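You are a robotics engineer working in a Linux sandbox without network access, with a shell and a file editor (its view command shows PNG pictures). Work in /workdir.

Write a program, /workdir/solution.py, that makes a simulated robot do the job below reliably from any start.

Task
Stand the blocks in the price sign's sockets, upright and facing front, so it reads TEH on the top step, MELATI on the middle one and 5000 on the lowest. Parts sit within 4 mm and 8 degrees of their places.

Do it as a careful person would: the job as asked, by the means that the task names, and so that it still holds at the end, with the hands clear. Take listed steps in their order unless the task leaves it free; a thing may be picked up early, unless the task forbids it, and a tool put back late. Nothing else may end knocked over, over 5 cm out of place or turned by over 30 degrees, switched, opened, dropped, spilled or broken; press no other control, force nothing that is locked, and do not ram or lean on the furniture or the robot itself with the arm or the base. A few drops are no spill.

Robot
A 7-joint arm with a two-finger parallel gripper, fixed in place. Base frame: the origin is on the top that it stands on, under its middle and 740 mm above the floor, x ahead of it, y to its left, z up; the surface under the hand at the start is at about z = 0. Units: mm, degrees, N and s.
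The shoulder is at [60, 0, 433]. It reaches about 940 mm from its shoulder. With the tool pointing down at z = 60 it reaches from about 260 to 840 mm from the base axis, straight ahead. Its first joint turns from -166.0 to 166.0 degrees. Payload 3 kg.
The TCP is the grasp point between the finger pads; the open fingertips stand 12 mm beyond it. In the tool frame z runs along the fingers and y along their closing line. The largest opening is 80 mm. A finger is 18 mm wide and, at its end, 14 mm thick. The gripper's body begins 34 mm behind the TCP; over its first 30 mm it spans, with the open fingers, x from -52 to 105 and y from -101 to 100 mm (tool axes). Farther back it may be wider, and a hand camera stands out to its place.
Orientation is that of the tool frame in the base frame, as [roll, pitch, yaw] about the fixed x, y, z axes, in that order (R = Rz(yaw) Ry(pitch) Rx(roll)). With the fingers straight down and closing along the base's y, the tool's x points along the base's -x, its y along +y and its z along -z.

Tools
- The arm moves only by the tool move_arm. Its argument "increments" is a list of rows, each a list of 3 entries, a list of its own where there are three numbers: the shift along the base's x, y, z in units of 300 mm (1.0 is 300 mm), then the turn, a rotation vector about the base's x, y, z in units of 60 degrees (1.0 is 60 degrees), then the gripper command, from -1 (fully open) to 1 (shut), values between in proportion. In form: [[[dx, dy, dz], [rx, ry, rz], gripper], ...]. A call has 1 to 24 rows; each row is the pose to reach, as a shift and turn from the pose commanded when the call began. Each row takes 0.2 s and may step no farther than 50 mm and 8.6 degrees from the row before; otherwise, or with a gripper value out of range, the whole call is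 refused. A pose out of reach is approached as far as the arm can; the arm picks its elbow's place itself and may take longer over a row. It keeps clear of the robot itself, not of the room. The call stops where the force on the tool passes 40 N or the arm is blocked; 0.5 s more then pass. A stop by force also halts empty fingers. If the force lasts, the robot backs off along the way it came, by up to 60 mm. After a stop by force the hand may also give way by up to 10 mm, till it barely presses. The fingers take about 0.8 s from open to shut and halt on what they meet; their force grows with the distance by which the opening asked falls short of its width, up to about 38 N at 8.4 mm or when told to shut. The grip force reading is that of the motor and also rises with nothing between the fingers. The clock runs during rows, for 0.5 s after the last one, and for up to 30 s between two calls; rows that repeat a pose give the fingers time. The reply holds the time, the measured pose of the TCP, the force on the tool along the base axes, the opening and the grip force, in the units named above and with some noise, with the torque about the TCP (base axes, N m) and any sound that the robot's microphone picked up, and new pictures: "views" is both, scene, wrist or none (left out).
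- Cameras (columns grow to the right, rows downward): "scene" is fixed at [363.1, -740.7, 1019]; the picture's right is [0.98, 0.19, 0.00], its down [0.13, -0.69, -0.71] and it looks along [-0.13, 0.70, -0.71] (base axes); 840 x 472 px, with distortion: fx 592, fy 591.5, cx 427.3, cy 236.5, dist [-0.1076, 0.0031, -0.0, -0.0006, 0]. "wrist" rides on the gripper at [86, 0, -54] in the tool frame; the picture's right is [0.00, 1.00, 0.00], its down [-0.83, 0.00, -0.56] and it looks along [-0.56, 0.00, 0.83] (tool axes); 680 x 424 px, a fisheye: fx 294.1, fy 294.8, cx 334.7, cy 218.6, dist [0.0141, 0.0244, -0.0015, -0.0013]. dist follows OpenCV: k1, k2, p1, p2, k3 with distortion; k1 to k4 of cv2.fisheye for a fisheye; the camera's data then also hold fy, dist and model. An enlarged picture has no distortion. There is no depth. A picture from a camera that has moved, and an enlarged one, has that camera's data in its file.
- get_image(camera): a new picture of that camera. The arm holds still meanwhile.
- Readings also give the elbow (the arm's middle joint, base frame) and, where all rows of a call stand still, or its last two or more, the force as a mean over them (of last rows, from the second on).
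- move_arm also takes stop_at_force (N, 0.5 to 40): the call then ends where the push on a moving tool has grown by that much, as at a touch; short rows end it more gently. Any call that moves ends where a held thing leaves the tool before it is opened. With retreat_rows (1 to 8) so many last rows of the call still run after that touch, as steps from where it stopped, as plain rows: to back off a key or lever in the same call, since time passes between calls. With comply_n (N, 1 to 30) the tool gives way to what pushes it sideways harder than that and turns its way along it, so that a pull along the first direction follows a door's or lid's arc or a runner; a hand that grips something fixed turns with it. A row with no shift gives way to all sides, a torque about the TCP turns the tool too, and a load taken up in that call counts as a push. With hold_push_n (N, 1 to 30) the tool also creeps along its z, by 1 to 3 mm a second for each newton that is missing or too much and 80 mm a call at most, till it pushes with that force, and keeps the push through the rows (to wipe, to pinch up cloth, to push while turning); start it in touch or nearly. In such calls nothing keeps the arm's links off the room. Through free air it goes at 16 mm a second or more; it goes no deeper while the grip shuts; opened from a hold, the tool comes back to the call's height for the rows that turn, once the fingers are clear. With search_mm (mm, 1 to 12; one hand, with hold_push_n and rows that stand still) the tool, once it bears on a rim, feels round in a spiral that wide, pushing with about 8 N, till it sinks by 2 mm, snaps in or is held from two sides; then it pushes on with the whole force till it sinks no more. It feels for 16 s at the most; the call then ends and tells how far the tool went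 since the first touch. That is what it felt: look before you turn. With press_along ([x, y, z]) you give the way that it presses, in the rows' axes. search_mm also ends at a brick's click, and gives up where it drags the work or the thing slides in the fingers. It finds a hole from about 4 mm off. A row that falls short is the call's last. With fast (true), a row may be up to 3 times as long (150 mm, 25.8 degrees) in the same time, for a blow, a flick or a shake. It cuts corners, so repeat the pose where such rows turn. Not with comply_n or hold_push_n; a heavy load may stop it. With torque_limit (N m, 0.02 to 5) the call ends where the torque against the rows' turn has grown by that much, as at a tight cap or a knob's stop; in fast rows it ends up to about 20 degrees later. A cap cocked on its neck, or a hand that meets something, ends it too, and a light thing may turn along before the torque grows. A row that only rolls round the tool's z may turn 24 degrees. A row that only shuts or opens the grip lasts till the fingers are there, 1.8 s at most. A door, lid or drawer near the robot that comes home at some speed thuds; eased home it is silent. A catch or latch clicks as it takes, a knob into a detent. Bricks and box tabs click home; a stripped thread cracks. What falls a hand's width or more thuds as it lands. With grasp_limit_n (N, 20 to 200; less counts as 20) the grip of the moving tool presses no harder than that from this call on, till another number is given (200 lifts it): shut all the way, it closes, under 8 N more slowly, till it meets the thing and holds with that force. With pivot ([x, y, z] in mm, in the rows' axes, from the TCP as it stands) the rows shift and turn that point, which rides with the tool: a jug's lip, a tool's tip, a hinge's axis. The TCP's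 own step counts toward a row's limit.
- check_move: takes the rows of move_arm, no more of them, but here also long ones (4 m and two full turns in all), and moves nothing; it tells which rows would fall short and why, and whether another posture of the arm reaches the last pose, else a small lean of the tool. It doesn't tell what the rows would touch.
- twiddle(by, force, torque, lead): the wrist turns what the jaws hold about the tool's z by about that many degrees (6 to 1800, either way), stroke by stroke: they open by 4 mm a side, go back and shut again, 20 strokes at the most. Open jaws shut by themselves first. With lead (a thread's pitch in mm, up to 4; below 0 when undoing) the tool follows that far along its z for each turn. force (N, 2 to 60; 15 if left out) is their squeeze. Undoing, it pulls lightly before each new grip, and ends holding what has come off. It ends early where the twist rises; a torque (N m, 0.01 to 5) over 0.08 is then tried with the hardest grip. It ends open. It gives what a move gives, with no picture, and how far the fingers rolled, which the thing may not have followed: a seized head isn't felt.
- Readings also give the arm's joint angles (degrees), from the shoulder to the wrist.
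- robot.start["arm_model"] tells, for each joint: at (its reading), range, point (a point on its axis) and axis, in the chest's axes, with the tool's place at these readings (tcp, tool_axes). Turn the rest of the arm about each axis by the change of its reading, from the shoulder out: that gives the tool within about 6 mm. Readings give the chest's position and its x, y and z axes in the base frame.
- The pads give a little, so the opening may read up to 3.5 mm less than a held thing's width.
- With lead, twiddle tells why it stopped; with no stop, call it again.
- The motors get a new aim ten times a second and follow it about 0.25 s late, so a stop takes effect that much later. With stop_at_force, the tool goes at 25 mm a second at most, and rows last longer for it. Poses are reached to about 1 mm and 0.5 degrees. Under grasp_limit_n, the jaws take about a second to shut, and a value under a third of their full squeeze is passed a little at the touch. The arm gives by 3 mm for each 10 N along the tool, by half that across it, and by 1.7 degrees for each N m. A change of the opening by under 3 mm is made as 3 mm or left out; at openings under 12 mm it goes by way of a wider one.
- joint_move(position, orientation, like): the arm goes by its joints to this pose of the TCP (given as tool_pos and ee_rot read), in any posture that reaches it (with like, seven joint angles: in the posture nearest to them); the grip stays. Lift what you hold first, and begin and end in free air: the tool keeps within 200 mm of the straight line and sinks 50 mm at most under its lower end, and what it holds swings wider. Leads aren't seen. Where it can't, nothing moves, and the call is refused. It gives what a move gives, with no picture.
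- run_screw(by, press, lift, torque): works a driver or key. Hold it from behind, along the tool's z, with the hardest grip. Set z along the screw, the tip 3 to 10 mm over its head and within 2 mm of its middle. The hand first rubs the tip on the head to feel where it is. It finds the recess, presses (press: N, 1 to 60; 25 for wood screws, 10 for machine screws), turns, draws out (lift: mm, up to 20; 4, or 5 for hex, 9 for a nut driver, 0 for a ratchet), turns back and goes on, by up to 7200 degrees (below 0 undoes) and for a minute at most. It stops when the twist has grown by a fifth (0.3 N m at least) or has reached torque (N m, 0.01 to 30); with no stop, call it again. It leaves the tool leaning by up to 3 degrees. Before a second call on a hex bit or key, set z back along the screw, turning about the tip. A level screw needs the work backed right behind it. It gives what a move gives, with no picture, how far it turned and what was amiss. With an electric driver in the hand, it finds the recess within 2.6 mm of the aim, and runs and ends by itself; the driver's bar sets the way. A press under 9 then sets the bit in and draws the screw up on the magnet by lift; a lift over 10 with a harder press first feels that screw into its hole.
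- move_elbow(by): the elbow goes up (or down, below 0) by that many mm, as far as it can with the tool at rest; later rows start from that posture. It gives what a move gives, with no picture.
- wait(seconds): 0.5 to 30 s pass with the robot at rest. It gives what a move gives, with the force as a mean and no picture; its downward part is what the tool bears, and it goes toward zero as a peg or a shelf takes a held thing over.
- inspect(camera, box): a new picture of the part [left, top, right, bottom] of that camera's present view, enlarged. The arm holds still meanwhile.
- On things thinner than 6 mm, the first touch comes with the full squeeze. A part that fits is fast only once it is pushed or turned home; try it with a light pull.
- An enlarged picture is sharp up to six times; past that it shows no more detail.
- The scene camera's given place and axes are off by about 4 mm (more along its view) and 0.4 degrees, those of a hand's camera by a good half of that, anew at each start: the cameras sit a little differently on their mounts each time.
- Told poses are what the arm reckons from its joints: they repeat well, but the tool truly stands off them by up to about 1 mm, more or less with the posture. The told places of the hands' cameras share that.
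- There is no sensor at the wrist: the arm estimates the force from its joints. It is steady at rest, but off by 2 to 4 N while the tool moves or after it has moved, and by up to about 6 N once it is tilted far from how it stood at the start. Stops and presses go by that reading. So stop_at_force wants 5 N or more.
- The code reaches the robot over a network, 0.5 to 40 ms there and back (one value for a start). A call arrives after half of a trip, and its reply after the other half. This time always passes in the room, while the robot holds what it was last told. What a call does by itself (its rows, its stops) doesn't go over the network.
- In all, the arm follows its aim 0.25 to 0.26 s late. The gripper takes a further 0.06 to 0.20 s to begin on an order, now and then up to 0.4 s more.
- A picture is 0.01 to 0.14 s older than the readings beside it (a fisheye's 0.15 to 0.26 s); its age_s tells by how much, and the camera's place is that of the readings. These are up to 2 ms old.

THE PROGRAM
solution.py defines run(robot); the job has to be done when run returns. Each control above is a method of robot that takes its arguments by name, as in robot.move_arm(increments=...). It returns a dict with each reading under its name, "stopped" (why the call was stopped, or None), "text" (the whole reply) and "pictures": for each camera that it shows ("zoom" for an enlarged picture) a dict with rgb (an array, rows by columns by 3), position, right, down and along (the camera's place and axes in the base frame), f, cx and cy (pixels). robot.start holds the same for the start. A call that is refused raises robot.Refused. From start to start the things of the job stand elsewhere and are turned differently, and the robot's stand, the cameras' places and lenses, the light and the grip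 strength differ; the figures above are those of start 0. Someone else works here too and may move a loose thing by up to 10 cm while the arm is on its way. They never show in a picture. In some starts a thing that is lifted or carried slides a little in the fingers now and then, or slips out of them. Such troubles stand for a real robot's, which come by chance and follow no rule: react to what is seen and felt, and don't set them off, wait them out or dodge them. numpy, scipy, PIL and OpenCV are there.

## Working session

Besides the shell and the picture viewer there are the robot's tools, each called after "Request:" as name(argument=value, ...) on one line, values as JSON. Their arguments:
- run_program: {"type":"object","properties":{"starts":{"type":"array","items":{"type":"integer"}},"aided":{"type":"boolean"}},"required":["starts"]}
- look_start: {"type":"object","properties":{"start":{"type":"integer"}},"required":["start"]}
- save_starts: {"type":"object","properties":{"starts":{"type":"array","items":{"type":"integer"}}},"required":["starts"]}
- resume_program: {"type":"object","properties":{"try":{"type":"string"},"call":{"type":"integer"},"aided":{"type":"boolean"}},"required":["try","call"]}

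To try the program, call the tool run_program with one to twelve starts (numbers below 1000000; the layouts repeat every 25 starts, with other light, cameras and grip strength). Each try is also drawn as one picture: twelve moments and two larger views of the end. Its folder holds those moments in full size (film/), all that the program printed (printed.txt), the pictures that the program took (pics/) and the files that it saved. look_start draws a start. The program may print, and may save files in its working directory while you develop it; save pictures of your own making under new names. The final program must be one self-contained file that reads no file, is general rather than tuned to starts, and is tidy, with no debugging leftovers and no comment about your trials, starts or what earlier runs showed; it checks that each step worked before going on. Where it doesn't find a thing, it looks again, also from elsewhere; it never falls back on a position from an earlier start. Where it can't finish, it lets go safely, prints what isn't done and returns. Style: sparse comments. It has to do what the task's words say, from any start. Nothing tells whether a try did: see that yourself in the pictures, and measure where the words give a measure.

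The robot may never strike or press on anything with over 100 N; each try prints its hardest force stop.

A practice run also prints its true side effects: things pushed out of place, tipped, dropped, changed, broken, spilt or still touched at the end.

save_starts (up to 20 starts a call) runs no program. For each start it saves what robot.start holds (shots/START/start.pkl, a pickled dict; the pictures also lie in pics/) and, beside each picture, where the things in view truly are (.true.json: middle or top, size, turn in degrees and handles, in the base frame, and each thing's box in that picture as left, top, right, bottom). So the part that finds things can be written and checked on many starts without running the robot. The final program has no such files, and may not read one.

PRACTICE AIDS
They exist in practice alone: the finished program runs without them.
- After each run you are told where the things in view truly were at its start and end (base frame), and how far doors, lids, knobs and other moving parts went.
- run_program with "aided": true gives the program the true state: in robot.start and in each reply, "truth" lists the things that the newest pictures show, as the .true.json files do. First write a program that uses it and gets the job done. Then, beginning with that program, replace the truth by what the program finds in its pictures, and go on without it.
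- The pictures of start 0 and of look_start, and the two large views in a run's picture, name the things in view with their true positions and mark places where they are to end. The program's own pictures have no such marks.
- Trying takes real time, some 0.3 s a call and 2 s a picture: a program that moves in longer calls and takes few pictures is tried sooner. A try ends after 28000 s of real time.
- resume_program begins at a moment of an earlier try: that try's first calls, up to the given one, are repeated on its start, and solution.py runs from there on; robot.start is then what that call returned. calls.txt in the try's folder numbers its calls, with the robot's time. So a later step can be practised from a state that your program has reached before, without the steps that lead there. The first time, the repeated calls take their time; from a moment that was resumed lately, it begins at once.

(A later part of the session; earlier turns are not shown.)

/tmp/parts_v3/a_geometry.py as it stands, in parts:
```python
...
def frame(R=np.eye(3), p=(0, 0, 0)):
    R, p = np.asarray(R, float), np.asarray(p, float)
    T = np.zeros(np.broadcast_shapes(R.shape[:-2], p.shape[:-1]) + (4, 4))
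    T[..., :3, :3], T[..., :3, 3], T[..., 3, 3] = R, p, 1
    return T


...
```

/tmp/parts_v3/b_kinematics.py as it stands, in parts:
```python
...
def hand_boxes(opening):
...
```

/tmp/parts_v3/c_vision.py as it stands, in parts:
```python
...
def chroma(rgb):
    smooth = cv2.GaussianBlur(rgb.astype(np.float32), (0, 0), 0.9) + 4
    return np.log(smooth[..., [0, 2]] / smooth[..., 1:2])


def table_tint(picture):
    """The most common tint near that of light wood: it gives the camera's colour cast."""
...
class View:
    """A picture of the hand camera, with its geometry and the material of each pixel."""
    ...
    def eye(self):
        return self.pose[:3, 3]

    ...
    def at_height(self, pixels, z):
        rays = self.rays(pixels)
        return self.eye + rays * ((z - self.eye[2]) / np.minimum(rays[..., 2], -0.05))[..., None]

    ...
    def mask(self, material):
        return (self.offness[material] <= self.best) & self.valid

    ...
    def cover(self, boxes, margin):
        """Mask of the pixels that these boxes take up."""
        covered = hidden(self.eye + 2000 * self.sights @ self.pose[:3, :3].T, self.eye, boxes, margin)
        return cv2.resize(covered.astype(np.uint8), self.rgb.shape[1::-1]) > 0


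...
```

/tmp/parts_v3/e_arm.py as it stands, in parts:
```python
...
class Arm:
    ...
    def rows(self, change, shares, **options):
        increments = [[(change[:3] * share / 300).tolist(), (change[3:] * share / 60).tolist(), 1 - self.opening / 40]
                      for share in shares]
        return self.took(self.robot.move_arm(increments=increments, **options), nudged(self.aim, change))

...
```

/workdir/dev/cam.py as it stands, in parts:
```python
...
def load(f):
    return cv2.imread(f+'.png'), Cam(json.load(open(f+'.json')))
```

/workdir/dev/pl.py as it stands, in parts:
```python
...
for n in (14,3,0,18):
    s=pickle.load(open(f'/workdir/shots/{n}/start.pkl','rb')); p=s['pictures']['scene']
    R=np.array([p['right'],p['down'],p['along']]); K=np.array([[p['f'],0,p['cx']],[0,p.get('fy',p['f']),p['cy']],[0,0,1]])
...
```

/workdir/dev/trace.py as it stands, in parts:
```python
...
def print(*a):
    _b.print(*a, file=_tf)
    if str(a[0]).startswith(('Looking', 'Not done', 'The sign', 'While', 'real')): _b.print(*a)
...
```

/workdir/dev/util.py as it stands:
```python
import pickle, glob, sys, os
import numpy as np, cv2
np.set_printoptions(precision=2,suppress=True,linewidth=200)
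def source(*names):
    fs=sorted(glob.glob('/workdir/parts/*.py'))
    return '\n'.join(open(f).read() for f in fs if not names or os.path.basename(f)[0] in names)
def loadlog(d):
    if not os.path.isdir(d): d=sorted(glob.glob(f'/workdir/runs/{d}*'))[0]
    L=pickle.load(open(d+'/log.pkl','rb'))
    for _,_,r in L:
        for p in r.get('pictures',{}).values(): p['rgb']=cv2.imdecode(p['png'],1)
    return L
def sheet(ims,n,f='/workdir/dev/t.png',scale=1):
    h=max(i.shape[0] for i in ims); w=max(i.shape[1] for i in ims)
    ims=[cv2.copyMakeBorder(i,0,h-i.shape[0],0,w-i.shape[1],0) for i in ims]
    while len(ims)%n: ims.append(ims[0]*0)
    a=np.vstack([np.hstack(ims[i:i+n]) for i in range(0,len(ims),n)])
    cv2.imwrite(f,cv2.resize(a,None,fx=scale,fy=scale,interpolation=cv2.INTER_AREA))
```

Request:
run_program(starts=[128,108,110,111,112,113])

```text
start 128: the program ran to its end; ended at 553 s after 286 calls; force stops 1, the hardest at 40 N; side effects: none; picture: runs/023_start128/film.png
truly, at the start (base frame, mm): stepped sign stand middle [279.0, 281.0, 45.0], turned -86.0 degrees; letter block middle [264.0, 31.0, 31.0], turned -86.0 degrees; letter block middle [264.0, 554.0, 31.0], turned -96.0 degrees; letter block middle [345.0, 95.0, 31.0], turned -86.0 degrees; letter block middle [355.0, 602.0, 31.0], turned -96.0 degrees; letter block middle [357.0, -79.0, 31.0], turned -86.0 degrees; letter block middle [277.0, 669.0, 31.0], turned -96.0 degrees; letter block middle [268.0, -27.0, 31.0], turned -86.0 degrees; letter block middle [342.0, 487.0, 31.0], turned -96.0 degrees; letter block middle [349.0, 37.0, 31.0], turned -86.0 degrees; number block middle [361.0, 660.0, 31.0], turned -96.0 degrees; number block middle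 [271.0, 611.0, 31.0], turned -96.0 degrees; number block middle [272.0, -85.0, 31.0], turned -86.0 degrees; number block middle [349.0, 544.0, 31.0], turned -96.0 degrees; teal letter tray middle [312.0, 578.0, 7.0], turned -96.0 degrees
truly, at the end (base frame, mm): stepped sign stand middle [279.0, 281.0, 45.0], turned -86.0 degrees; letter block middle [319.0, 322.0, 105.0], turned -87.0 degrees; letter block middle [268.0, 337.0, 73.0], turned -86.0 degrees; letter block middle [323.0, 245.0, 105.0], turned -86.0 degrees; letter block middle [265.0, 375.0, 73.0], turned -86.0 degrees; letter block middle [321.0, 284.0, 105.0], turned -86.0 degrees; letter block middle [270.0, 299.0, 73.0], turned -86.0 degrees; letter block middle [272.0, 262.0, 73.0], turned -86.0 degrees; letter block middle [275.0, 224.0, 73.0], turned -86.0 degrees; letter block middle [277.0, 186.0, 73.0], turned -86.0 degrees; number block middle [218.0, 335.0, 41.0], turned -87.0 degrees; number block middle [223.0, 258.0, 41.0], turned -86.0 degrees; number block middle [225.0, 221.0, 41.0], turned -86.0 degrees; number block middle [220.0, 297.0, 41.0], turned -86.0 degrees; teal letter tray middle [312.0, 578.0, 7.0], turned -96.0 degrees; blue letter tray middle [310.0, 5.0, 7.0], turned -86.0 degrees
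Looking again: a block didn't stay where it was put.
The sign reads TEH MELATI 5000.
real 669 s, cpu 59 s, 227 MB

start 108: the program ran to its end; ended at 534 s after 282 calls; force stops 0; side effects: none; picture: runs/023_start108/film.png
truly, at the start (base frame, mm): stepped sign stand middle [322.0, 288.0, 45.0], turned -97.0 degrees; letter block middle [255.0, 18.0, 31.0], turned -87.0 degrees; letter block middle [280.0, 541.0, 31.0], turned -70.0 degrees; letter block middle [337.0, 81.0, 31.0], turned -87.0 degrees; letter block middle [340.0, 625.0, 31.0], turned -70.0 degrees; letter block middle [346.0, -93.0, 31.0], turned -87.0 degrees; letter block middle [241.0, 650.0, 31.0], turned -70.0 degrees; letter block middle [258.0, -40.0, 31.0], turned -87.0 degrees; letter block middle [380.0, 516.0, 31.0], turned -70.0 degrees; letter block middle [340.0, 23.0, 31.0], turned -87.0 degrees; number block middle [320.0, 680.0, 31.0], turned -70.0 degrees; number block middle [260.0, 596.0, 31.0], turned -70.0 degrees; number block middle [261.0, -98.0, 31.0], turned -87.0 degrees; number block middle [360.0, 571.0, 31.0], turned -70.0 degrees; teal letter tray middle [313.0, 584.0, 7.0], turned -70.0 degrees
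truly, at the end (base frame, mm): stepped sign stand middle [322.0, 288.0, 45.0], turned -97.0 degrees; letter block middle [369.0, 321.0, 105.0], turned -97.0 degrees; letter block middle [321.0, 345.0, 73.0], turned -97.0 degrees; letter block middle [358.0, 245.0, 105.0], turned -97.0 degrees; letter block middle [325.0, 383.0, 73.0], turned -97.0 degrees; letter block middle [363.0, 283.0, 105.0], turned -97.0 degrees; letter block middle [317.0, 308.0, 73.0], turned -97.0 degrees; letter block middle [312.0, 271.0, 73.0], turned -97.0 degrees; letter block middle [307.0, 233.0, 73.0], turned -97.0 degrees; letter block middle [302.0, 195.0, 73.0], turned -97.0 degrees; number block middle [272.0, 351.0, 41.0], turned -97.0 degrees; number block middle [267.0, 314.0, 41.0], turned -97.0 degrees; number block middle [258.0, 239.0, 41.0], turned -97.0 degrees; number block middle [262.0, 277.0, 41.0], turned -97.0 degrees; teal letter tray middle [313.0, 584.0, 7.0], turned -70.0 degrees; blue letter tray middle [302.0, -8.0, 7.0], turned -87.0 degrees
Looking again: a block didn't stay where it was put.
The sign reads TEH MELATI 5000.
real 658 s, cpu 68 s, 287 MB

start 110: the program ran to its end; ended at 535 s after 280 calls; force stops 0; side effects: none; picture: runs/023_start110/film.png
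truly, at the start (base frame, mm): stepped sign stand middle [497.0, 59.0, 45.0], turned -133.0 degrees; letter block middle [262.0, -96.0, 31.0], turned -129.0 degrees; letter block middle [668.0, 298.0, 31.0], turned -149.0 degrees; letter block middle [365.0, -104.0, 31.0], turned -129.0 degrees; letter block middle [762.0, 255.0, 31.0], turned -149.0 degrees; letter block middle [256.0, -239.0, 31.0], turned -129.0 degrees; letter block middle [768.0, 358.0, 31.0], turned -149.0 degrees; letter block middle [226.0, -141.0, 31.0], turned -129.0 degrees; letter block middle [662.0, 195.0, 31.0], turned -149.0 degrees; letter block middle [328.0, -149.0, 31.0], turned -129.0 degrees; number block middle [811.0, 285.0, 31.0], turned -149.0 degrees; number block middle [718.0, 328.0, 31.0], turned -149.0 degrees; number block middle [190.0, -186.0, 31.0], turned -129.0 degrees; number block middle [712.0, 225.0, 31.0], turned -149.0 degrees; blue letter tray middle [279.0, -147.0, 7.0], turned -129.0 degrees
truly, at the end (base frame, mm): stepped sign stand middle [497.0, 59.0, 45.0], turned -133.0 degrees; letter block middle [553.0, 58.0, 105.0], turned -133.0 degrees; letter block middle [529.0, 106.0, 73.0], turned -133.0 degrees; letter block middle [501.0, 3.0, 105.0], turned -133.0 degrees; letter block middle [555.0, 134.0, 73.0], turned -133.0 degrees; letter block middle [527.0, 31.0, 105.0], turned -133.0 degrees; letter block middle [503.0, 78.0, 73.0], turned -133.0 degrees; letter block middle [478.0, 50.0, 73.0], turned -133.0 degrees; letter block middle [452.0, 23.0, 73.0], turned -133.0 degrees; letter block middle [426.0, -4.0, 73.0], turned -133.0 degrees; number block middle [493.0, 140.0, 41.0], turned -133.0 degrees; number block middle [441.0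, 85.0, 41.0], turned -133.0 degrees; number block middle [415.0, 57.0, 41.0], turned -133.0 degrees; number block middle [467.0, 112.0, 41.0], turned -133.0 degrees; blue letter tray middle [277.0, -145.0, 7.0], turned -129.0 degrees; teal letter tray middle [716.0, 274.0, 7.0], turned -149.0 degrees
Looking again: the pictures of the stand don't agree.
The sign reads TEH MELATI 5000.
real 654 s, cpu 57 s, 253 MB

start 111: the program ran to its end; ended at 584 s after 294 calls; force stops 0; side effects: none; picture: runs/023_start111/film.png
truly, at the start (base frame, mm): stepped sign stand middle [533.0, 94.0, 45.0], turned -131.0 degrees; letter block middle [302.0, -56.0, 31.0], turned -139.0 degrees; letter block middle [693.0, 346.0, 31.0], turned -151.0 degrees; letter block middle [402.0, -82.0, 31.0], turned -139.0 degrees; letter block middle [785.0, 300.0, 31.0], turned -151.0 degrees; letter block middle [270.0, -196.0, 31.0], turned -139.0 degrees; letter block middle [795.0, 402.0, 31.0], turned -151.0 degrees; letter block middle [258.0, -94.0, 31.0], turned -139.0 degrees; letter block middle [684.0, 243.0, 31.0], turned -151.0 degrees; letter block middle [358.0, -120.0, 31.0], turned -139.0 degrees; number block middle [836.0, 328.0, 31.0], turned -151.0 degrees; number block middle [744.0, 374.0, 31.0], turned -151.0 degrees; number block middle [214.0, -132.0, 31.0], turned -139.0 degrees; number block middle [735.0, 271.0, 31.0], turned -151.0 degrees; blue letter tray middle [310.0, -109.0, 7.0], turned -139.0 degrees
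truly, at the end (base frame, mm): stepped sign stand middle [533.0, 94.0, 45.0], turned -131.0 degrees; letter block middle [590.0, 96.0, 105.0], turned -131.0 degrees; letter block middle [565.0, 142.0, 73.0], turned -131.0 degrees; letter block middle [540.0, 38.0, 105.0], turned -131.0 degrees; letter block middle [590.0, 171.0, 73.0], turned -131.0 degrees; letter block middle [565.0, 67.0, 105.0], turned -131.0 degrees; letter block middle [540.0, 113.0, 73.0], turned -131.0 degrees; letter block middle [515.0, 84.0, 73.0], turned -131.0 degrees; letter block middle [491.0, 56.0, 73.0], turned -131.0 degrees; letter block middle [466.0, 27.0, 73.0], turned -131.0 degrees; number block middle [527.0, 174.0, 41.0], turned -131.0 degrees; number block middle [477.0, 117.0, 41.0], turned -131.0 degrees; number block middle [452.0, 89.0, 41.0], turned -131.0 degrees; number block middle [502.0, 146.0, 41.0], turned -131.0 degrees; blue letter tray middle [310.0, -109.0, 7.0], turned -139.0 degrees
Looking again: the block has slipped out of the fingers.
The sign reads TEH MELATI 5000.
real 722 s, cpu 64 s, 242 MB

start 112: the program ran to its end; ended at 83 s after 58 calls; force stops 0; side effects: none; picture: runs/023_start112/film.png
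truly, at the start (base frame, mm): stepped sign stand middle [544.0, 74.0, 45.0], turned -150.0 degrees; letter block middle [314.0, -40.0, 31.0], turned -135.0 degrees; letter block middle [673.0, 321.0, 31.0], turned -133.0 degrees; letter block middle [415.0, -59.0, 31.0], turned -135.0 degrees; letter block middle [775.0, 305.0, 31.0], turned -133.0 degrees; letter block middle [292.0, -182.0, 31.0], turned -135.0 degrees; letter block middle [753.0, 406.0, 31.0], turned -133.0 degrees; letter block middle [273.0, -81.0, 31.0], turned -135.0 degrees; letter block middle [695.0, 221.0, 31.0], turned -133.0 degrees; letter block middle [374.0, -100.0, 31.0], turned -135.0 degrees; number block middle [815.0, 347.0, 31.0], turned -133.0 degrees; number block middle [713.0, 363.0, 31.0], turned -133.0 degrees; number block middle [232.0, -122.0, 31.0], turned -135.0 degrees; number block middle [735.0, 263.0, 31.0], turned -133.0 degrees; teal letter tray middle [726.0, 311.0, 7.0], turned -133.0 degrees; blue letter tray middle [325.0, -92.0, 7.0], turned -135.0 degrees
truly, at the end (base frame, mm): stepped sign stand middle [544.0, 74.0, 45.0], turned -150.0 degrees; letter block middle [314.0, -40.0, 31.0], turned -135.0 degrees; letter block middle [673.0, 321.0, 31.0], turned -133.0 degrees; letter block middle [415.0, -59.0, 31.0], turned -135.0 degrees; letter block middle [775.0, 305.0, 31.0], turned -133.0 degrees; letter block middle [292.0, -182.0, 31.0], turned -135.0 degrees; letter block middle [753.0, 406.0, 31.0], turned -133.0 degrees; letter block middle [273.0, -81.0, 31.0], turned -135.0 degrees; letter block middle [695.0, 221.0, 31.0], turned -133.0 degrees; letter block middle [374.0, -100.0, 31.0], turned -135.0 degrees; number block middle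 [815.0, 347.0, 31.0], turned -133.0 degrees; number block middle [713.0, 363.0, 31.0], turned -133.0 degrees; number block middle [232.0, -122.0, 31.0], turned -135.0 degrees; number block middle [735.0, 263.0, 31.0], turned -133.0 degrees
Looking again: the stand isn't in sight.
Looking again: the stand isn't in sight.
Looking again: the stand isn't in sight.
Looking again: the stand isn't in sight.
Looking again: the stand isn't in sight.
Looking again: the stand isn't in sight.
Looking again: the stand isn't in sight.
Looking again: the stand isn't in sight.
Not done: 5 of 5000, 0 of 5000, 0 of 5000, 0 of 5000, M of MELATI, E of MELATI, L of MELATI, A of MELATI, T of MELATI, I of MELATI, T of TEH, E of TEH, H of TEH.
real 90 s, cpu 5 s, 155 MB

start 113: the program ran to its end; ended at 560 s after 286 calls; force stops 0; side effects: none; picture: runs/023_start113/film.png
truly, at the start (base frame, mm): stepped sign stand middle [305.0, 282.0, 45.0], turned -88.0 degrees; letter block middle [246.0, 34.0, 31.0], turned -84.0 degrees; letter block middle [252.0, 555.0, 31.0], turned -90.0 degrees; letter block middle [325.0, 100.0, 31.0], turned -84.0 degrees; letter block middle [338.0, 613.0, 31.0], turned -90.0 degrees; letter block middle [342.0, -73.0, 31.0], turned -84.0 degrees; letter block middle [253.0, 671.0, 31.0], turned -90.0 degrees; letter block middle [252.0, -24.0, 31.0], turned -84.0 degrees; letter block middle [337.0, 497.0, 31.0], turned -90.0 degrees; letter block middle [331.0, 42.0, 31.0], turned -84.0 degrees; number block middle [338.0, 671.0, 31.0], turned -90.0 degrees; number block middle [253.0, 613.0, 31.0], turned -90.0 degrees; number block middle [257.0, -82.0, 31.0], turned -84.0 degrees; number block middle [337.0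, 555.0, 31.0], turned -90.0 degrees; blue letter tray middle [294.0, 9.0, 7.0], turned -84.0 degrees
truly, at the end (base frame, mm): stepped sign stand middle [305.0, 282.0, 45.0], turned -88.0 degrees; letter block middle [346.0, 321.0, 105.0], turned -88.0 degrees; letter block middle [295.0, 338.0, 73.0], turned -88.0 degrees; letter block middle [349.0, 245.0, 105.0], turned -88.0 degrees; letter block middle [294.0, 376.0, 73.0], turned -88.0 degrees; letter block middle [347.0, 283.0, 105.0], turned -88.0 degrees; letter block middle [297.0, 300.0, 73.0], turned -88.0 degrees; letter block middle [298.0, 262.0, 73.0], turned -88.0 degrees; letter block middle [300.0, 225.0, 73.0], turned -88.0 degrees; letter block middle [301.0, 187.0, 73.0], turned -88.0 degrees; number block middle [245.0, 336.0, 41.0], turned -88.0 degrees; number block middle [248.0, 260.0, 41.0], turned -88.0 degrees; number block middle [250.0, 223.0, 41.0], turned -88.0 degrees; number block middle [247.0, 298.0, 41.0], turned -88.0 degrees; teal letter tray middle [298.0, 584.0, 7.0], turned -90.0 degrees; blue letter tray middle [294.0, 9.0, 7.0], turned -84.0 degrees
The sign reads TEH MELATI 5000.
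real 667 s, cpu 62 s, 306 MB
```

```bash
cd /workdir/dev; cat > c1.py <<'E'
from util import *
exec(source('a','b','c','d'))
COL={'table':(90,140,170),'white':(255,255,255),'yellow':(0,255,255),'stand':(20,60,140),'teal':(130,130,0),'blue':(255,60,0),'cloth':(0,200,0)}
def classes(v):
    o=np.zeros(v.rgb.shape,np.uint8)
    for k,c in COL.items(): o[v.mask(k)]=c
    return o
def pics(run):
    L=pickle.load(open(sorted(glob.glob(f'/workdir/runs/{run}*'))[0]+'/log.pkl','rb'))
    return [(i,dict(p,rgb=cv2.imdecode(p['png'],1))) for i,(n,k,r) in enumerate(L) if r for c,p in r.get('pictures',{}).items() if c!='scene']
if __name__=='__main__':
    P=pics(sys.argv[1]); tint=table_tint(P[0][1]); print(tint); ims=[]
    for i,p in P[:4]:
        v=View(p,np.eye(4),tint,[]); ims+=[v.rgb[...,::-1],classes(v)]
    sheet(ims,4,scale=.65)
E
python3 c1.py 023_start112; cd ..; python3 dev/sum.py 023_start10 023_start110 023_start111 023_start113 023_start128 | cut -c1-190
```

```text
[ 0.19 -0.3 ]
===== 023_start108 refused 4 looks 11 surveys 3
[209]   refit T False [0. 0. 0. 0. 0. 0.] ev [0.93, 0.7, 0.66]
   after [188] pick t=377 T [255.  19.  31.] cost 106 x [0. 0. 8.] tilt 10 play 16 q [  56.   17.  -59.  157. -150.  -2
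Looking again: a block didn't stay where it was put.
The sign reads TEH MELATI 5000.
real 658 s, cpu 68 s, 287 MB
least evidence refit/stand/held [0.66, 0.63, 0.63]
===== 023_start110 refused 4 looks 8 surveys 3
[33]   held True vs picked [-2.4  0.4 -0.8  0.   0.5 -0. ] ev [0.99, 1.0, 0.99]
[35]   held True vs picked [-2.   0.8 -0.7  0.   0.5 -0. ] ev [0.97, 1.0, 0.95]
[70] pick t=142 0 [ 191. -186.   31.] cost 112 x [ 0.   6.5 21. ] tilt 30 play 16 q [-52.  -7.   1. 166.  -8.  50.  -6.] rest [400. 340.  27.] y-45.0 up[0.0, 0.0, 1.0]
[79]   held True vs picked [-1.4  1.  -0.9 -0.  -0.   0. ] ev [1.0, 0.95, 0.95]
[165] let_go block off [0.6 0.1 5.1 0.1 0.  0. ] force [-0.8, 1.3, -0.1] press True
   after [240] pick t=467 H [ 366. -105.   31.] cost 18 y [ 0.  0. 15.] tilt 0 play 16 q [-21.  -4.   3. 170.   1.  15.
Looking again: the pictures of the stand don't agree.
The sign reads TEH MELATI 5000.
real 654 s, cpu 57 s, 253 MB
least evidence refit/stand/held [0.73, 0.62, 0.31]
===== 023_start111 refused 5 looks 8 surveys 3
[63] let_go block off [-0.3 -0.2  4.5  0.1  0.1 -0.2] force [-1.1, 1.4, 1.4] press True
[70] pick t=146 5 [836. 327.  31.] cost 113 y [ 6.  0. 21.] tilt 30 play 16 q [  16.   59.    9.   72.   -6.   20. -186.] rest [400. 340.  27.] y-135.0 up[0.0, 0.0, 1.0]
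   after [183] pick t=370 I [ 357. -121.   31.] cost 18 y [ 0.  0. 15.] tilt 0 play 16 q [-21.  -5.  -1. 170.  -0.  15.
Looking again: the block has slipped out of the fingers.
[241] feel_for_hole z 127.8
[242]   feel_for_hole -> z 118.4
The sign reads TEH MELATI 5000.
real 722 s, cpu 64 s, 242 MB
least evidence refit/stand/held [0.89, 0.28, 0.3]
===== 023_start113 refused 6 looks 11 surveys 2
      None 0.76 [246.5  33.2  31. ] y94.4 up[-0.0, 0.0, 1.0] k=None
[43]   held True vs picked [-1.8 -0.1 -0.1  0.   0.8  0. ] ev [0.97, 1.0, 0.95]
[45]   held True vs picked [-1.5 -0.1  0.1  0.   0.8  0. ] ev [0.95, 1.0, 0.92]
[233] pick t=459 None [247.  33.  31.] cost 107 x [0. 0. 0.] tilt 10 play 16 q [  53.   17.  -53.  158. -150.  -25.  -33.] rest [ 60. 480.  27.] y180.0 up[0.0, 0.0, 1.0]
The sign reads TEH MELATI 5000.
real 667 s, cpu 62 s, 306 MB
least evidence refit/stand/held [0.85, 0.67, 0.58]
===== 023_start128 refused 4 looks 9 surveys 3
[31]   held True vs picked [-1.4 -0.4 -0.2  0.  -1.2  0. ] ev [0.95, 1.0, 0.93]
[70] pick t=144 0 [271. -85.  31.] cost 87 y [0. 0. 8.] tilt 10 play 16 q [ -12.   12.  -27.  154. -149.  -25.   18.] rest [ 60. 480.  27.] y45.0 up[0.0, 0.0, 1.0]
[102] let_go block off [-0.3  0.1  5.2 -0.   0.2  0.1] force [-1.9, -1.1, 0.5] press True
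[190]   refit I True [ 0.4 -0.4 -4.9 -1.   0.8  1.1] ev [0.99, 1.0, 0.98]
[224]   refit T False [0. 0. 0. 0. 0. 0.] ev [0.83, 0.67, 0.64]
   after [203] pick t=404 T [263.  31.  31.] cost 105 x [0. 0. 8.] tilt 10 play 16 q [  56.   18.  -56.  155. -149.  -2
Looking again: a block didn't stay where it was put.
The sign reads TEH MELATI 5000.
real 669 s, cpu 59 s, 227 MB
least evidence refit/stand/held [0.64, 0.52, 0.33]
```

View /workdir/dev/t.png

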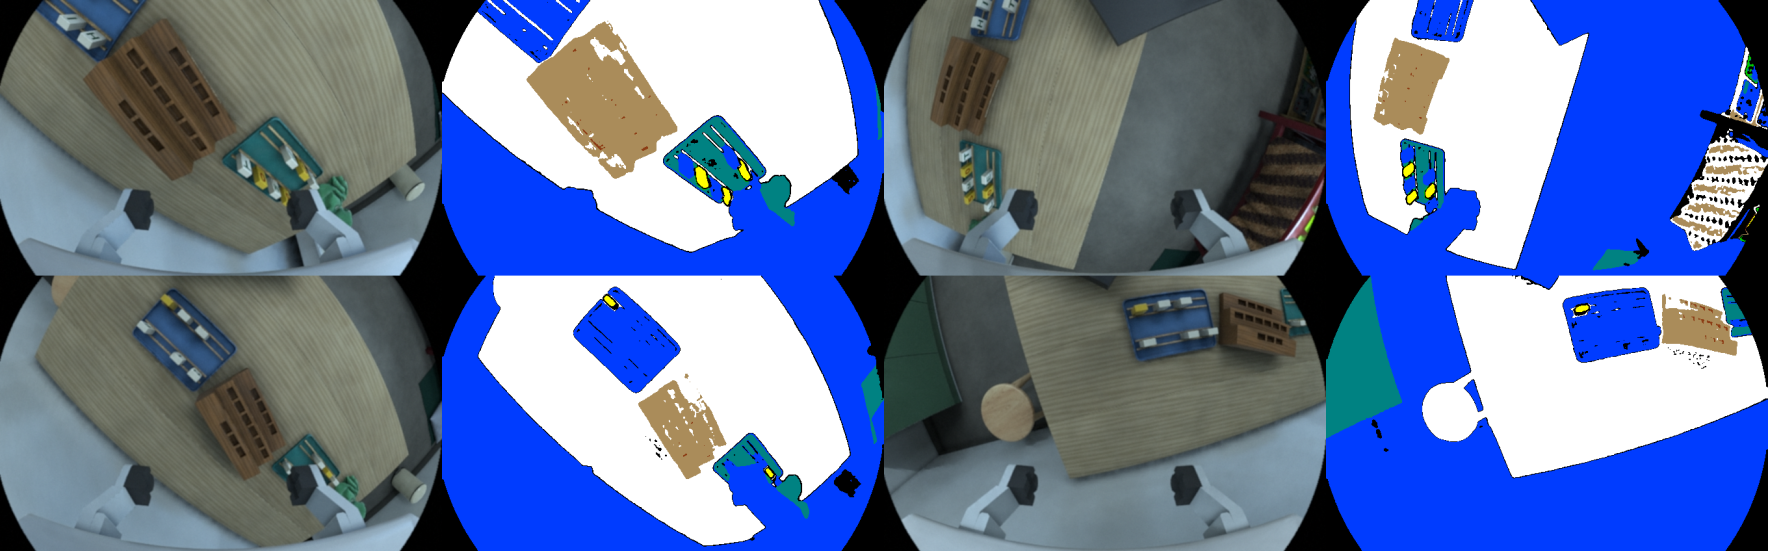

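Request:
save_starts(starts=[1000,1001,1002,1003,1004,1005,1006,1007,1008,1009,1010,1011,1012,1013,1014,1015,1016,1017,1018,1019])

```text
shots/1000: start.pkl, pics/000_scene.true.json, pics/000_wrist.true.json
shots/1001: start.pkl, pics/000_scene.true.json, pics/000_wrist.true.json
shots/1002: start.pkl, pics/000_scene.true.json, pics/000_wrist.true.json
shots/1003: start.pkl, pics/000_scene.true.json, pics/000_wrist.true.json
shots/1004: start.pkl, pics/000_scene.true.json, pics/000_wrist.true.json
shots/1005: start.pkl, pics/000_scene.true.json, pics/000_wrist.true.json
shots/1006: start.pkl, pics/000_scene.true.json, pics/000_wrist.true.json
shots/1007: start.pkl, pics/000_scene.true.json, pics/000_wrist.true.json
shots/1008: start.pkl, pics/000_scene.true.json, pics/000_wrist.true.json
shots/1009: start.pkl, pics/000_scene.true.json, pics/000_wrist.true.json
shots/1010: start.pkl, pics/000_scene.true.json, pics/000_wrist.true.json
shots/1011: start.pkl, pics/000_scene.true.json, pics/000_wrist.true.json
shots/1012: start.pkl, pics/000_scene.true.json, pics/000_wrist.true.json
shots/1013: start.pkl, pics/000_scene.true.json, pics/000_wrist.true.json
shots/1014: start.pkl, pics/000_scene.true.json, pics/000_wrist.true.json
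shots/1015: start.pkl, pics/000_scene.true.json, pics/000_wrist.true.json
shots/1016: start.pkl, pics/000_scene.true.json, pics/000_wrist.true.json
shots/1017: start.pkl, pics/000_scene.true.json, pics/000_wrist.true.json
shots/1018: start.pkl, pics/000_scene.true.json, pics/000_wrist.true.json
shots/1019: start.pkl, pics/000_scene.true.json, pics/000_wrist.true.json
```

Request:
save_starts(starts=[1020,1021,1022,1023,1024,1025,1026,1027,1028,1029,1030,1031,1032,1033,1034,1035,1036,1037,1038,1039])

```text
shots/1020: start.pkl, pics/000_scene.true.json, pics/000_wrist.true.json
shots/1021: start.pkl, pics/000_scene.true.json, pics/000_wrist.true.json
shots/1022: start.pkl, pics/000_scene.true.json, pics/000_wrist.true.json
shots/1023: start.pkl, pics/000_scene.true.json, pics/000_wrist.true.json
shots/1024: start.pkl, pics/000_scene.true.json, pics/000_wrist.true.json
shots/1025: start.pkl, pics/000_scene.true.json, pics/000_wrist.true.json
shots/1026: start.pkl, pics/000_scene.true.json, pics/000_wrist.true.json
shots/1027: start.pkl, pics/000_scene.true.json, pics/000_wrist.true.json
shots/1028: start.pkl, pics/000_scene.true.json, pics/000_wrist.true.json
shots/1029: start.pkl, pics/000_scene.true.json, pics/000_wrist.true.json
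shots/1030: start.pkl, pics/000_scene.true.json, pics/000_wrist.true.json
shots/1031: start.pkl, pics/000_scene.true.json, pics/000_wrist.true.json
shots/1032: start.pkl, pics/000_scene.true.json, pics/000_wrist.true.json
shots/1033: start.pkl, pics/000_scene.true.json, pics/000_wrist.true.json
shots/1034: start.pkl, pics/000_scene.true.json, pics/000_wrist.true.json
shots/1035: start.pkl, pics/000_scene.true.json, pics/000_wrist.true.json
shots/1036: start.pkl, pics/000_scene.true.json, pics/000_wrist.true.json
shots/1037: start.pkl, pics/000_scene.true.json, pics/000_wrist.true.json
shots/1038: start.pkl, pics/000_scene.true.json, pics/000_wrist.true.json
shots/1039: start.pkl, pics/000_scene.true.json, pics/000_wrist.true.json
```

Request:
save_starts(starts=[1040,1041,1042,1043,1044,1045,1046,1047,1048,1049,1050,1051,1052,1053,1054,1055,1056,1057,1058,112])

```text
shots/1040: start.pkl, pics/000_scene.true.json, pics/000_wrist.true.json
shots/1041: start.pkl, pics/000_scene.true.json, pics/000_wrist.true.json
shots/1042: start.pkl, pics/000_scene.true.json, pics/000_wrist.true.json
shots/1043: start.pkl, pics/000_scene.true.json, pics/000_wrist.true.json
shots/1044: start.pkl, pics/000_scene.true.json, pics/000_wrist.true.json
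shots/1045: start.pkl, pics/000_scene.true.json, pics/000_wrist.true.json
shots/1046: start.pkl, pics/000_scene.true.json, pics/000_wrist.true.json
shots/1047: start.pkl, pics/000_scene.true.json, pics/000_wrist.true.json
shots/1048: start.pkl, pics/000_scene.true.json, pics/000_wrist.true.json
shots/1049: start.pkl, pics/000_scene.true.json, pics/000_wrist.true.json
shots/1050: start.pkl, pics/000_scene.true.json, pics/000_wrist.true.json
shots/1051: start.pkl, pics/000_scene.true.json, pics/000_wrist.true.json
shots/1052: start.pkl, pics/000_scene.true.json, pics/000_wrist.true.json
shots/1053: start.pkl, pics/000_scene.true.json, pics/000_wrist.true.json
shots/1054: start.pkl, pics/000_scene.true.json, pics/000_wrist.true.json
shots/1055: start.pkl, pics/000_scene.true.json, pics/000_wrist.true.json
shots/1056: start.pkl, pics/000_scene.true.json, pics/000_wrist.true.json
shots/1057: start.pkl, pics/000_scene.true.json, pics/000_wrist.true.json
shots/1058: start.pkl, pics/000_scene.true.json, pics/000_wrist.true.json
shots/112: start.pkl, pics/000_scene.true.json, pics/000_wrist.true.json
```

```bash
cd /workdir/dev; cat > c2.py <<'E'
from c1 import *
def shots():
    S={}
    for d in sorted(glob.glob('/workdir/shots/*'),key=lambda d:int(d.split('/')[-1])):
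        S[int(d.split('/')[-1])]=pickle.load(open(d+'/start.pkl','rb'))
    return S
if __name__=='__main__':
    S=shots(); ims=[]
    for n,s in S.items():
        if n<100: continue
        im=s['pictures']['wrist']['rgb'][...,::-1].copy(); cv2.putText(im,str(n),(5,50),0,1.8,(0,0,255),4); ims.append(im)
    sheet(ims,8,scale=.33)
E
python3 c2.py
```

```text
(no output)
```

View /workdir/dev/t.png

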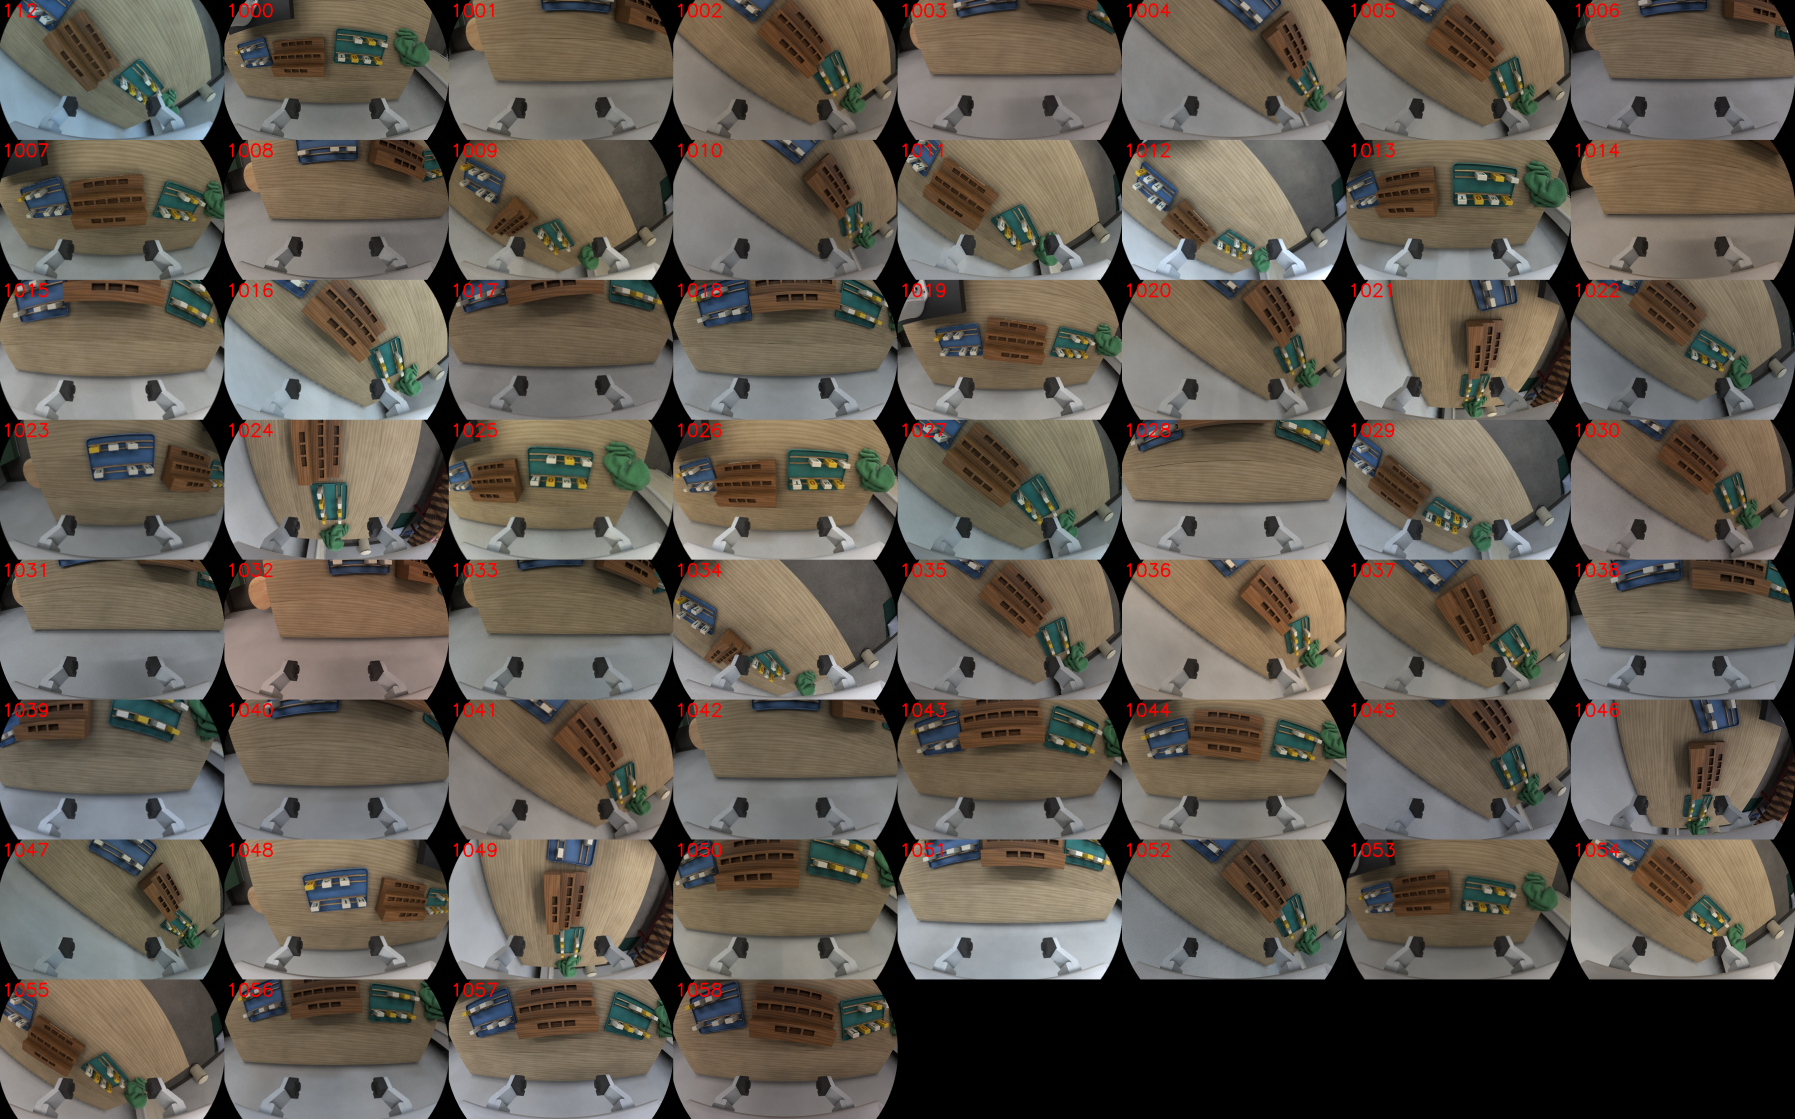

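```bash
cd /workdir/dev; cat > c3.py <<'E'
from c2 import *
import json
S=shots(); rows=[]
for n,s in S.items():
    p=s['pictures']['wrist']; ch=chroma(p['rgb']); v=View(p,np.eye(4),np.zeros(2),[])
    tool=frame(Rotation.from_euler('xyz',s['ee_rot'],degrees=True).as_matrix(),s['tool_pos'])
    hb=[(tool@T,h) for T,h in hand_boxes(80)]
    palm=v.cover(hb[4:5],-2)&v.valid; hand=v.cover(hb[:5],3)
    px=np.dstack(np.meshgrid(np.arange(680),np.arange(424))); P=v.at_height(px,0)
    near=(np.linalg.norm(P[...,:2]-tool[:2,3],axis=-1)<300)&v.valid&~hand
    t=ch[near]; g=np.median(ch[palm],0)
    H,ex,ey=np.histogram2d(*t.T,bins=100,range=[[-1,1],[-1,1]]); H=cv2.GaussianBlur(H,(0,0),1.5); i,j=np.unravel_index(H.argmax(),H.shape); mode=np.array([ex[i],ey[j]])+.01
    share=(np.linalg.norm(t-mode,axis=1)<.07).mean()
    rows.append([n,*g,*mode,*(mode-g),share,*(table_tint(p)-mode),palm.sum(),np.median(p['rgb'][near])])
A=np.array(rows); np.set_printoptions(precision=2)
print('palm, mode, mode-palm, share, old-mode, npalm, level'); print(A.min(0)); print(np.median(A,0)); print(A.max(0)); print(A.std(0))
print(A[(np.abs(A[:,8:10]).max(1)>.03)|(A[:,7]<.45)|(np.abs(A[:,5:7]-np.median(A[:,5:7],0)).max(1)>.06)])
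E
python3 c3.py
```

```text
palm, mode, mode-palm, share, old-mode, npalm, level
[   0.     -0.16   -0.09   -0.03   -0.31    0.09   -0.28    0.46   -0.13   -0.17 9318.     62.  ]
[ 1014.5      0.01     0.       0.13    -0.23     0.12    -0.22     0.7     -0.       0.   10160.      90.  ]
[ 1058.       0.14     0.11     0.25    -0.13     0.16    -0.18     0.84     0.22     0.22 10937.     137.  ]
[475.71   0.04   0.04   0.04   0.04   0.01   0.02   0.1    0.03   0.04 379.71  13.98]
[[   50.       0.14    -0.09     0.25    -0.31     0.11    -0.22     0.82    -0.12     0.22 10158.      93.  ]
 [  112.      -0.16     0.11    -0.03    -0.13     0.13    -0.24     0.57     0.22    -0.17 10519.      97.  ]
 [ 1014.       0.09    -0.08     0.21    -0.31     0.12    -0.23     0.83    -0.13     0.22 10005.      97.  ]
 [ 1032.       0.13    -0.05     0.25    -0.27     0.12    -0.22     0.84    -0.13     0.22 10232.      98.  ]]
```

```bash
cd /workdir; ls; ls parts dev runs | head -120; wc -l parts/*.py
```

```text
__pycache__
dev
parts
pics
runs
shots
solution.py
start0
dev:
build.sh
c1.py
c2.py
c3.py
calls.py
cam.py
col.py
ed.py
ev.pkl
exp3.py
exp4.py
exp5.py
exp6.py
exp7.py
exp8.py
exparm.py
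faces.pkl
feas.py
fix.pkl
h1.py
h2.py
h3.py
h4.py
h5.py
h6.py
harvest.py
harvest2.py
harvest3.py
held_018.pkl
held_aided.pkl
hv_019.pkl
hv_020_start57.pkl
hv_020_start59.pkl
hv_020_start71.pkl
hv_020_start73.pkl
hv_022_start100.pkl
hv_022_start104.pkl
hv_022_start105.pkl
hv_022_start106.pkl
jm.py
k1.py
k2.py
k3.py
kin.py
layouts.pkl
log.py
mem.py
mktruth.py
o1.txt
o2.txt
p1.py
p2.py
p3.py
p4.py
p5.py
p6.py
pl.py
r1.py
replay.py
rf1.out
rf1.py
rf_019_start52.pkl
rf_020_start59.pkl
rf_020_start71.pkl
rf_021_start107.pkl
rf_021_start114.pkl
rf_021_start120.pkl
rf_021_start124.pkl
s1.py
s1_0.pkl
s1_1.pkl
sc0.png
sc18.png
sc9.png
sheet.py
show.py
sum.py
sv1.py
sv2.py
sv3.py
sv_019_start52.pkl
sv_020_start59.pkl
sv_020_start71.pkl
sv_020_start73.pkl
sv_021_start107.pkl
sv_021_start114.pkl
sv_021_start120.pkl
sv_021_start124.pkl
sv_022_start101.pkl
sv_022_start105.pkl
t.png
t1.py
t2.py
trace.py
truth.py
util.py
v1.py
v2.py
v3.py
v4.py
v5.py
v6.py
v7.py
v8.py
v9.py
vt.py
wr0.png
wr12.png

parts:
a_geometry.py
b_kinematics.py
c_vision.py
d_scene.py
e_arm.py
f_plan.py
g_job.py

runs:
  127 parts/a_geometry.py
  166 parts/b_kinematics.py
  303 parts/c_vision.py
  249 parts/d_scene.py
  157 parts/e_arm.py
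  189 parts/f_plan.py
  344 parts/g_job.py
 1535 total
```

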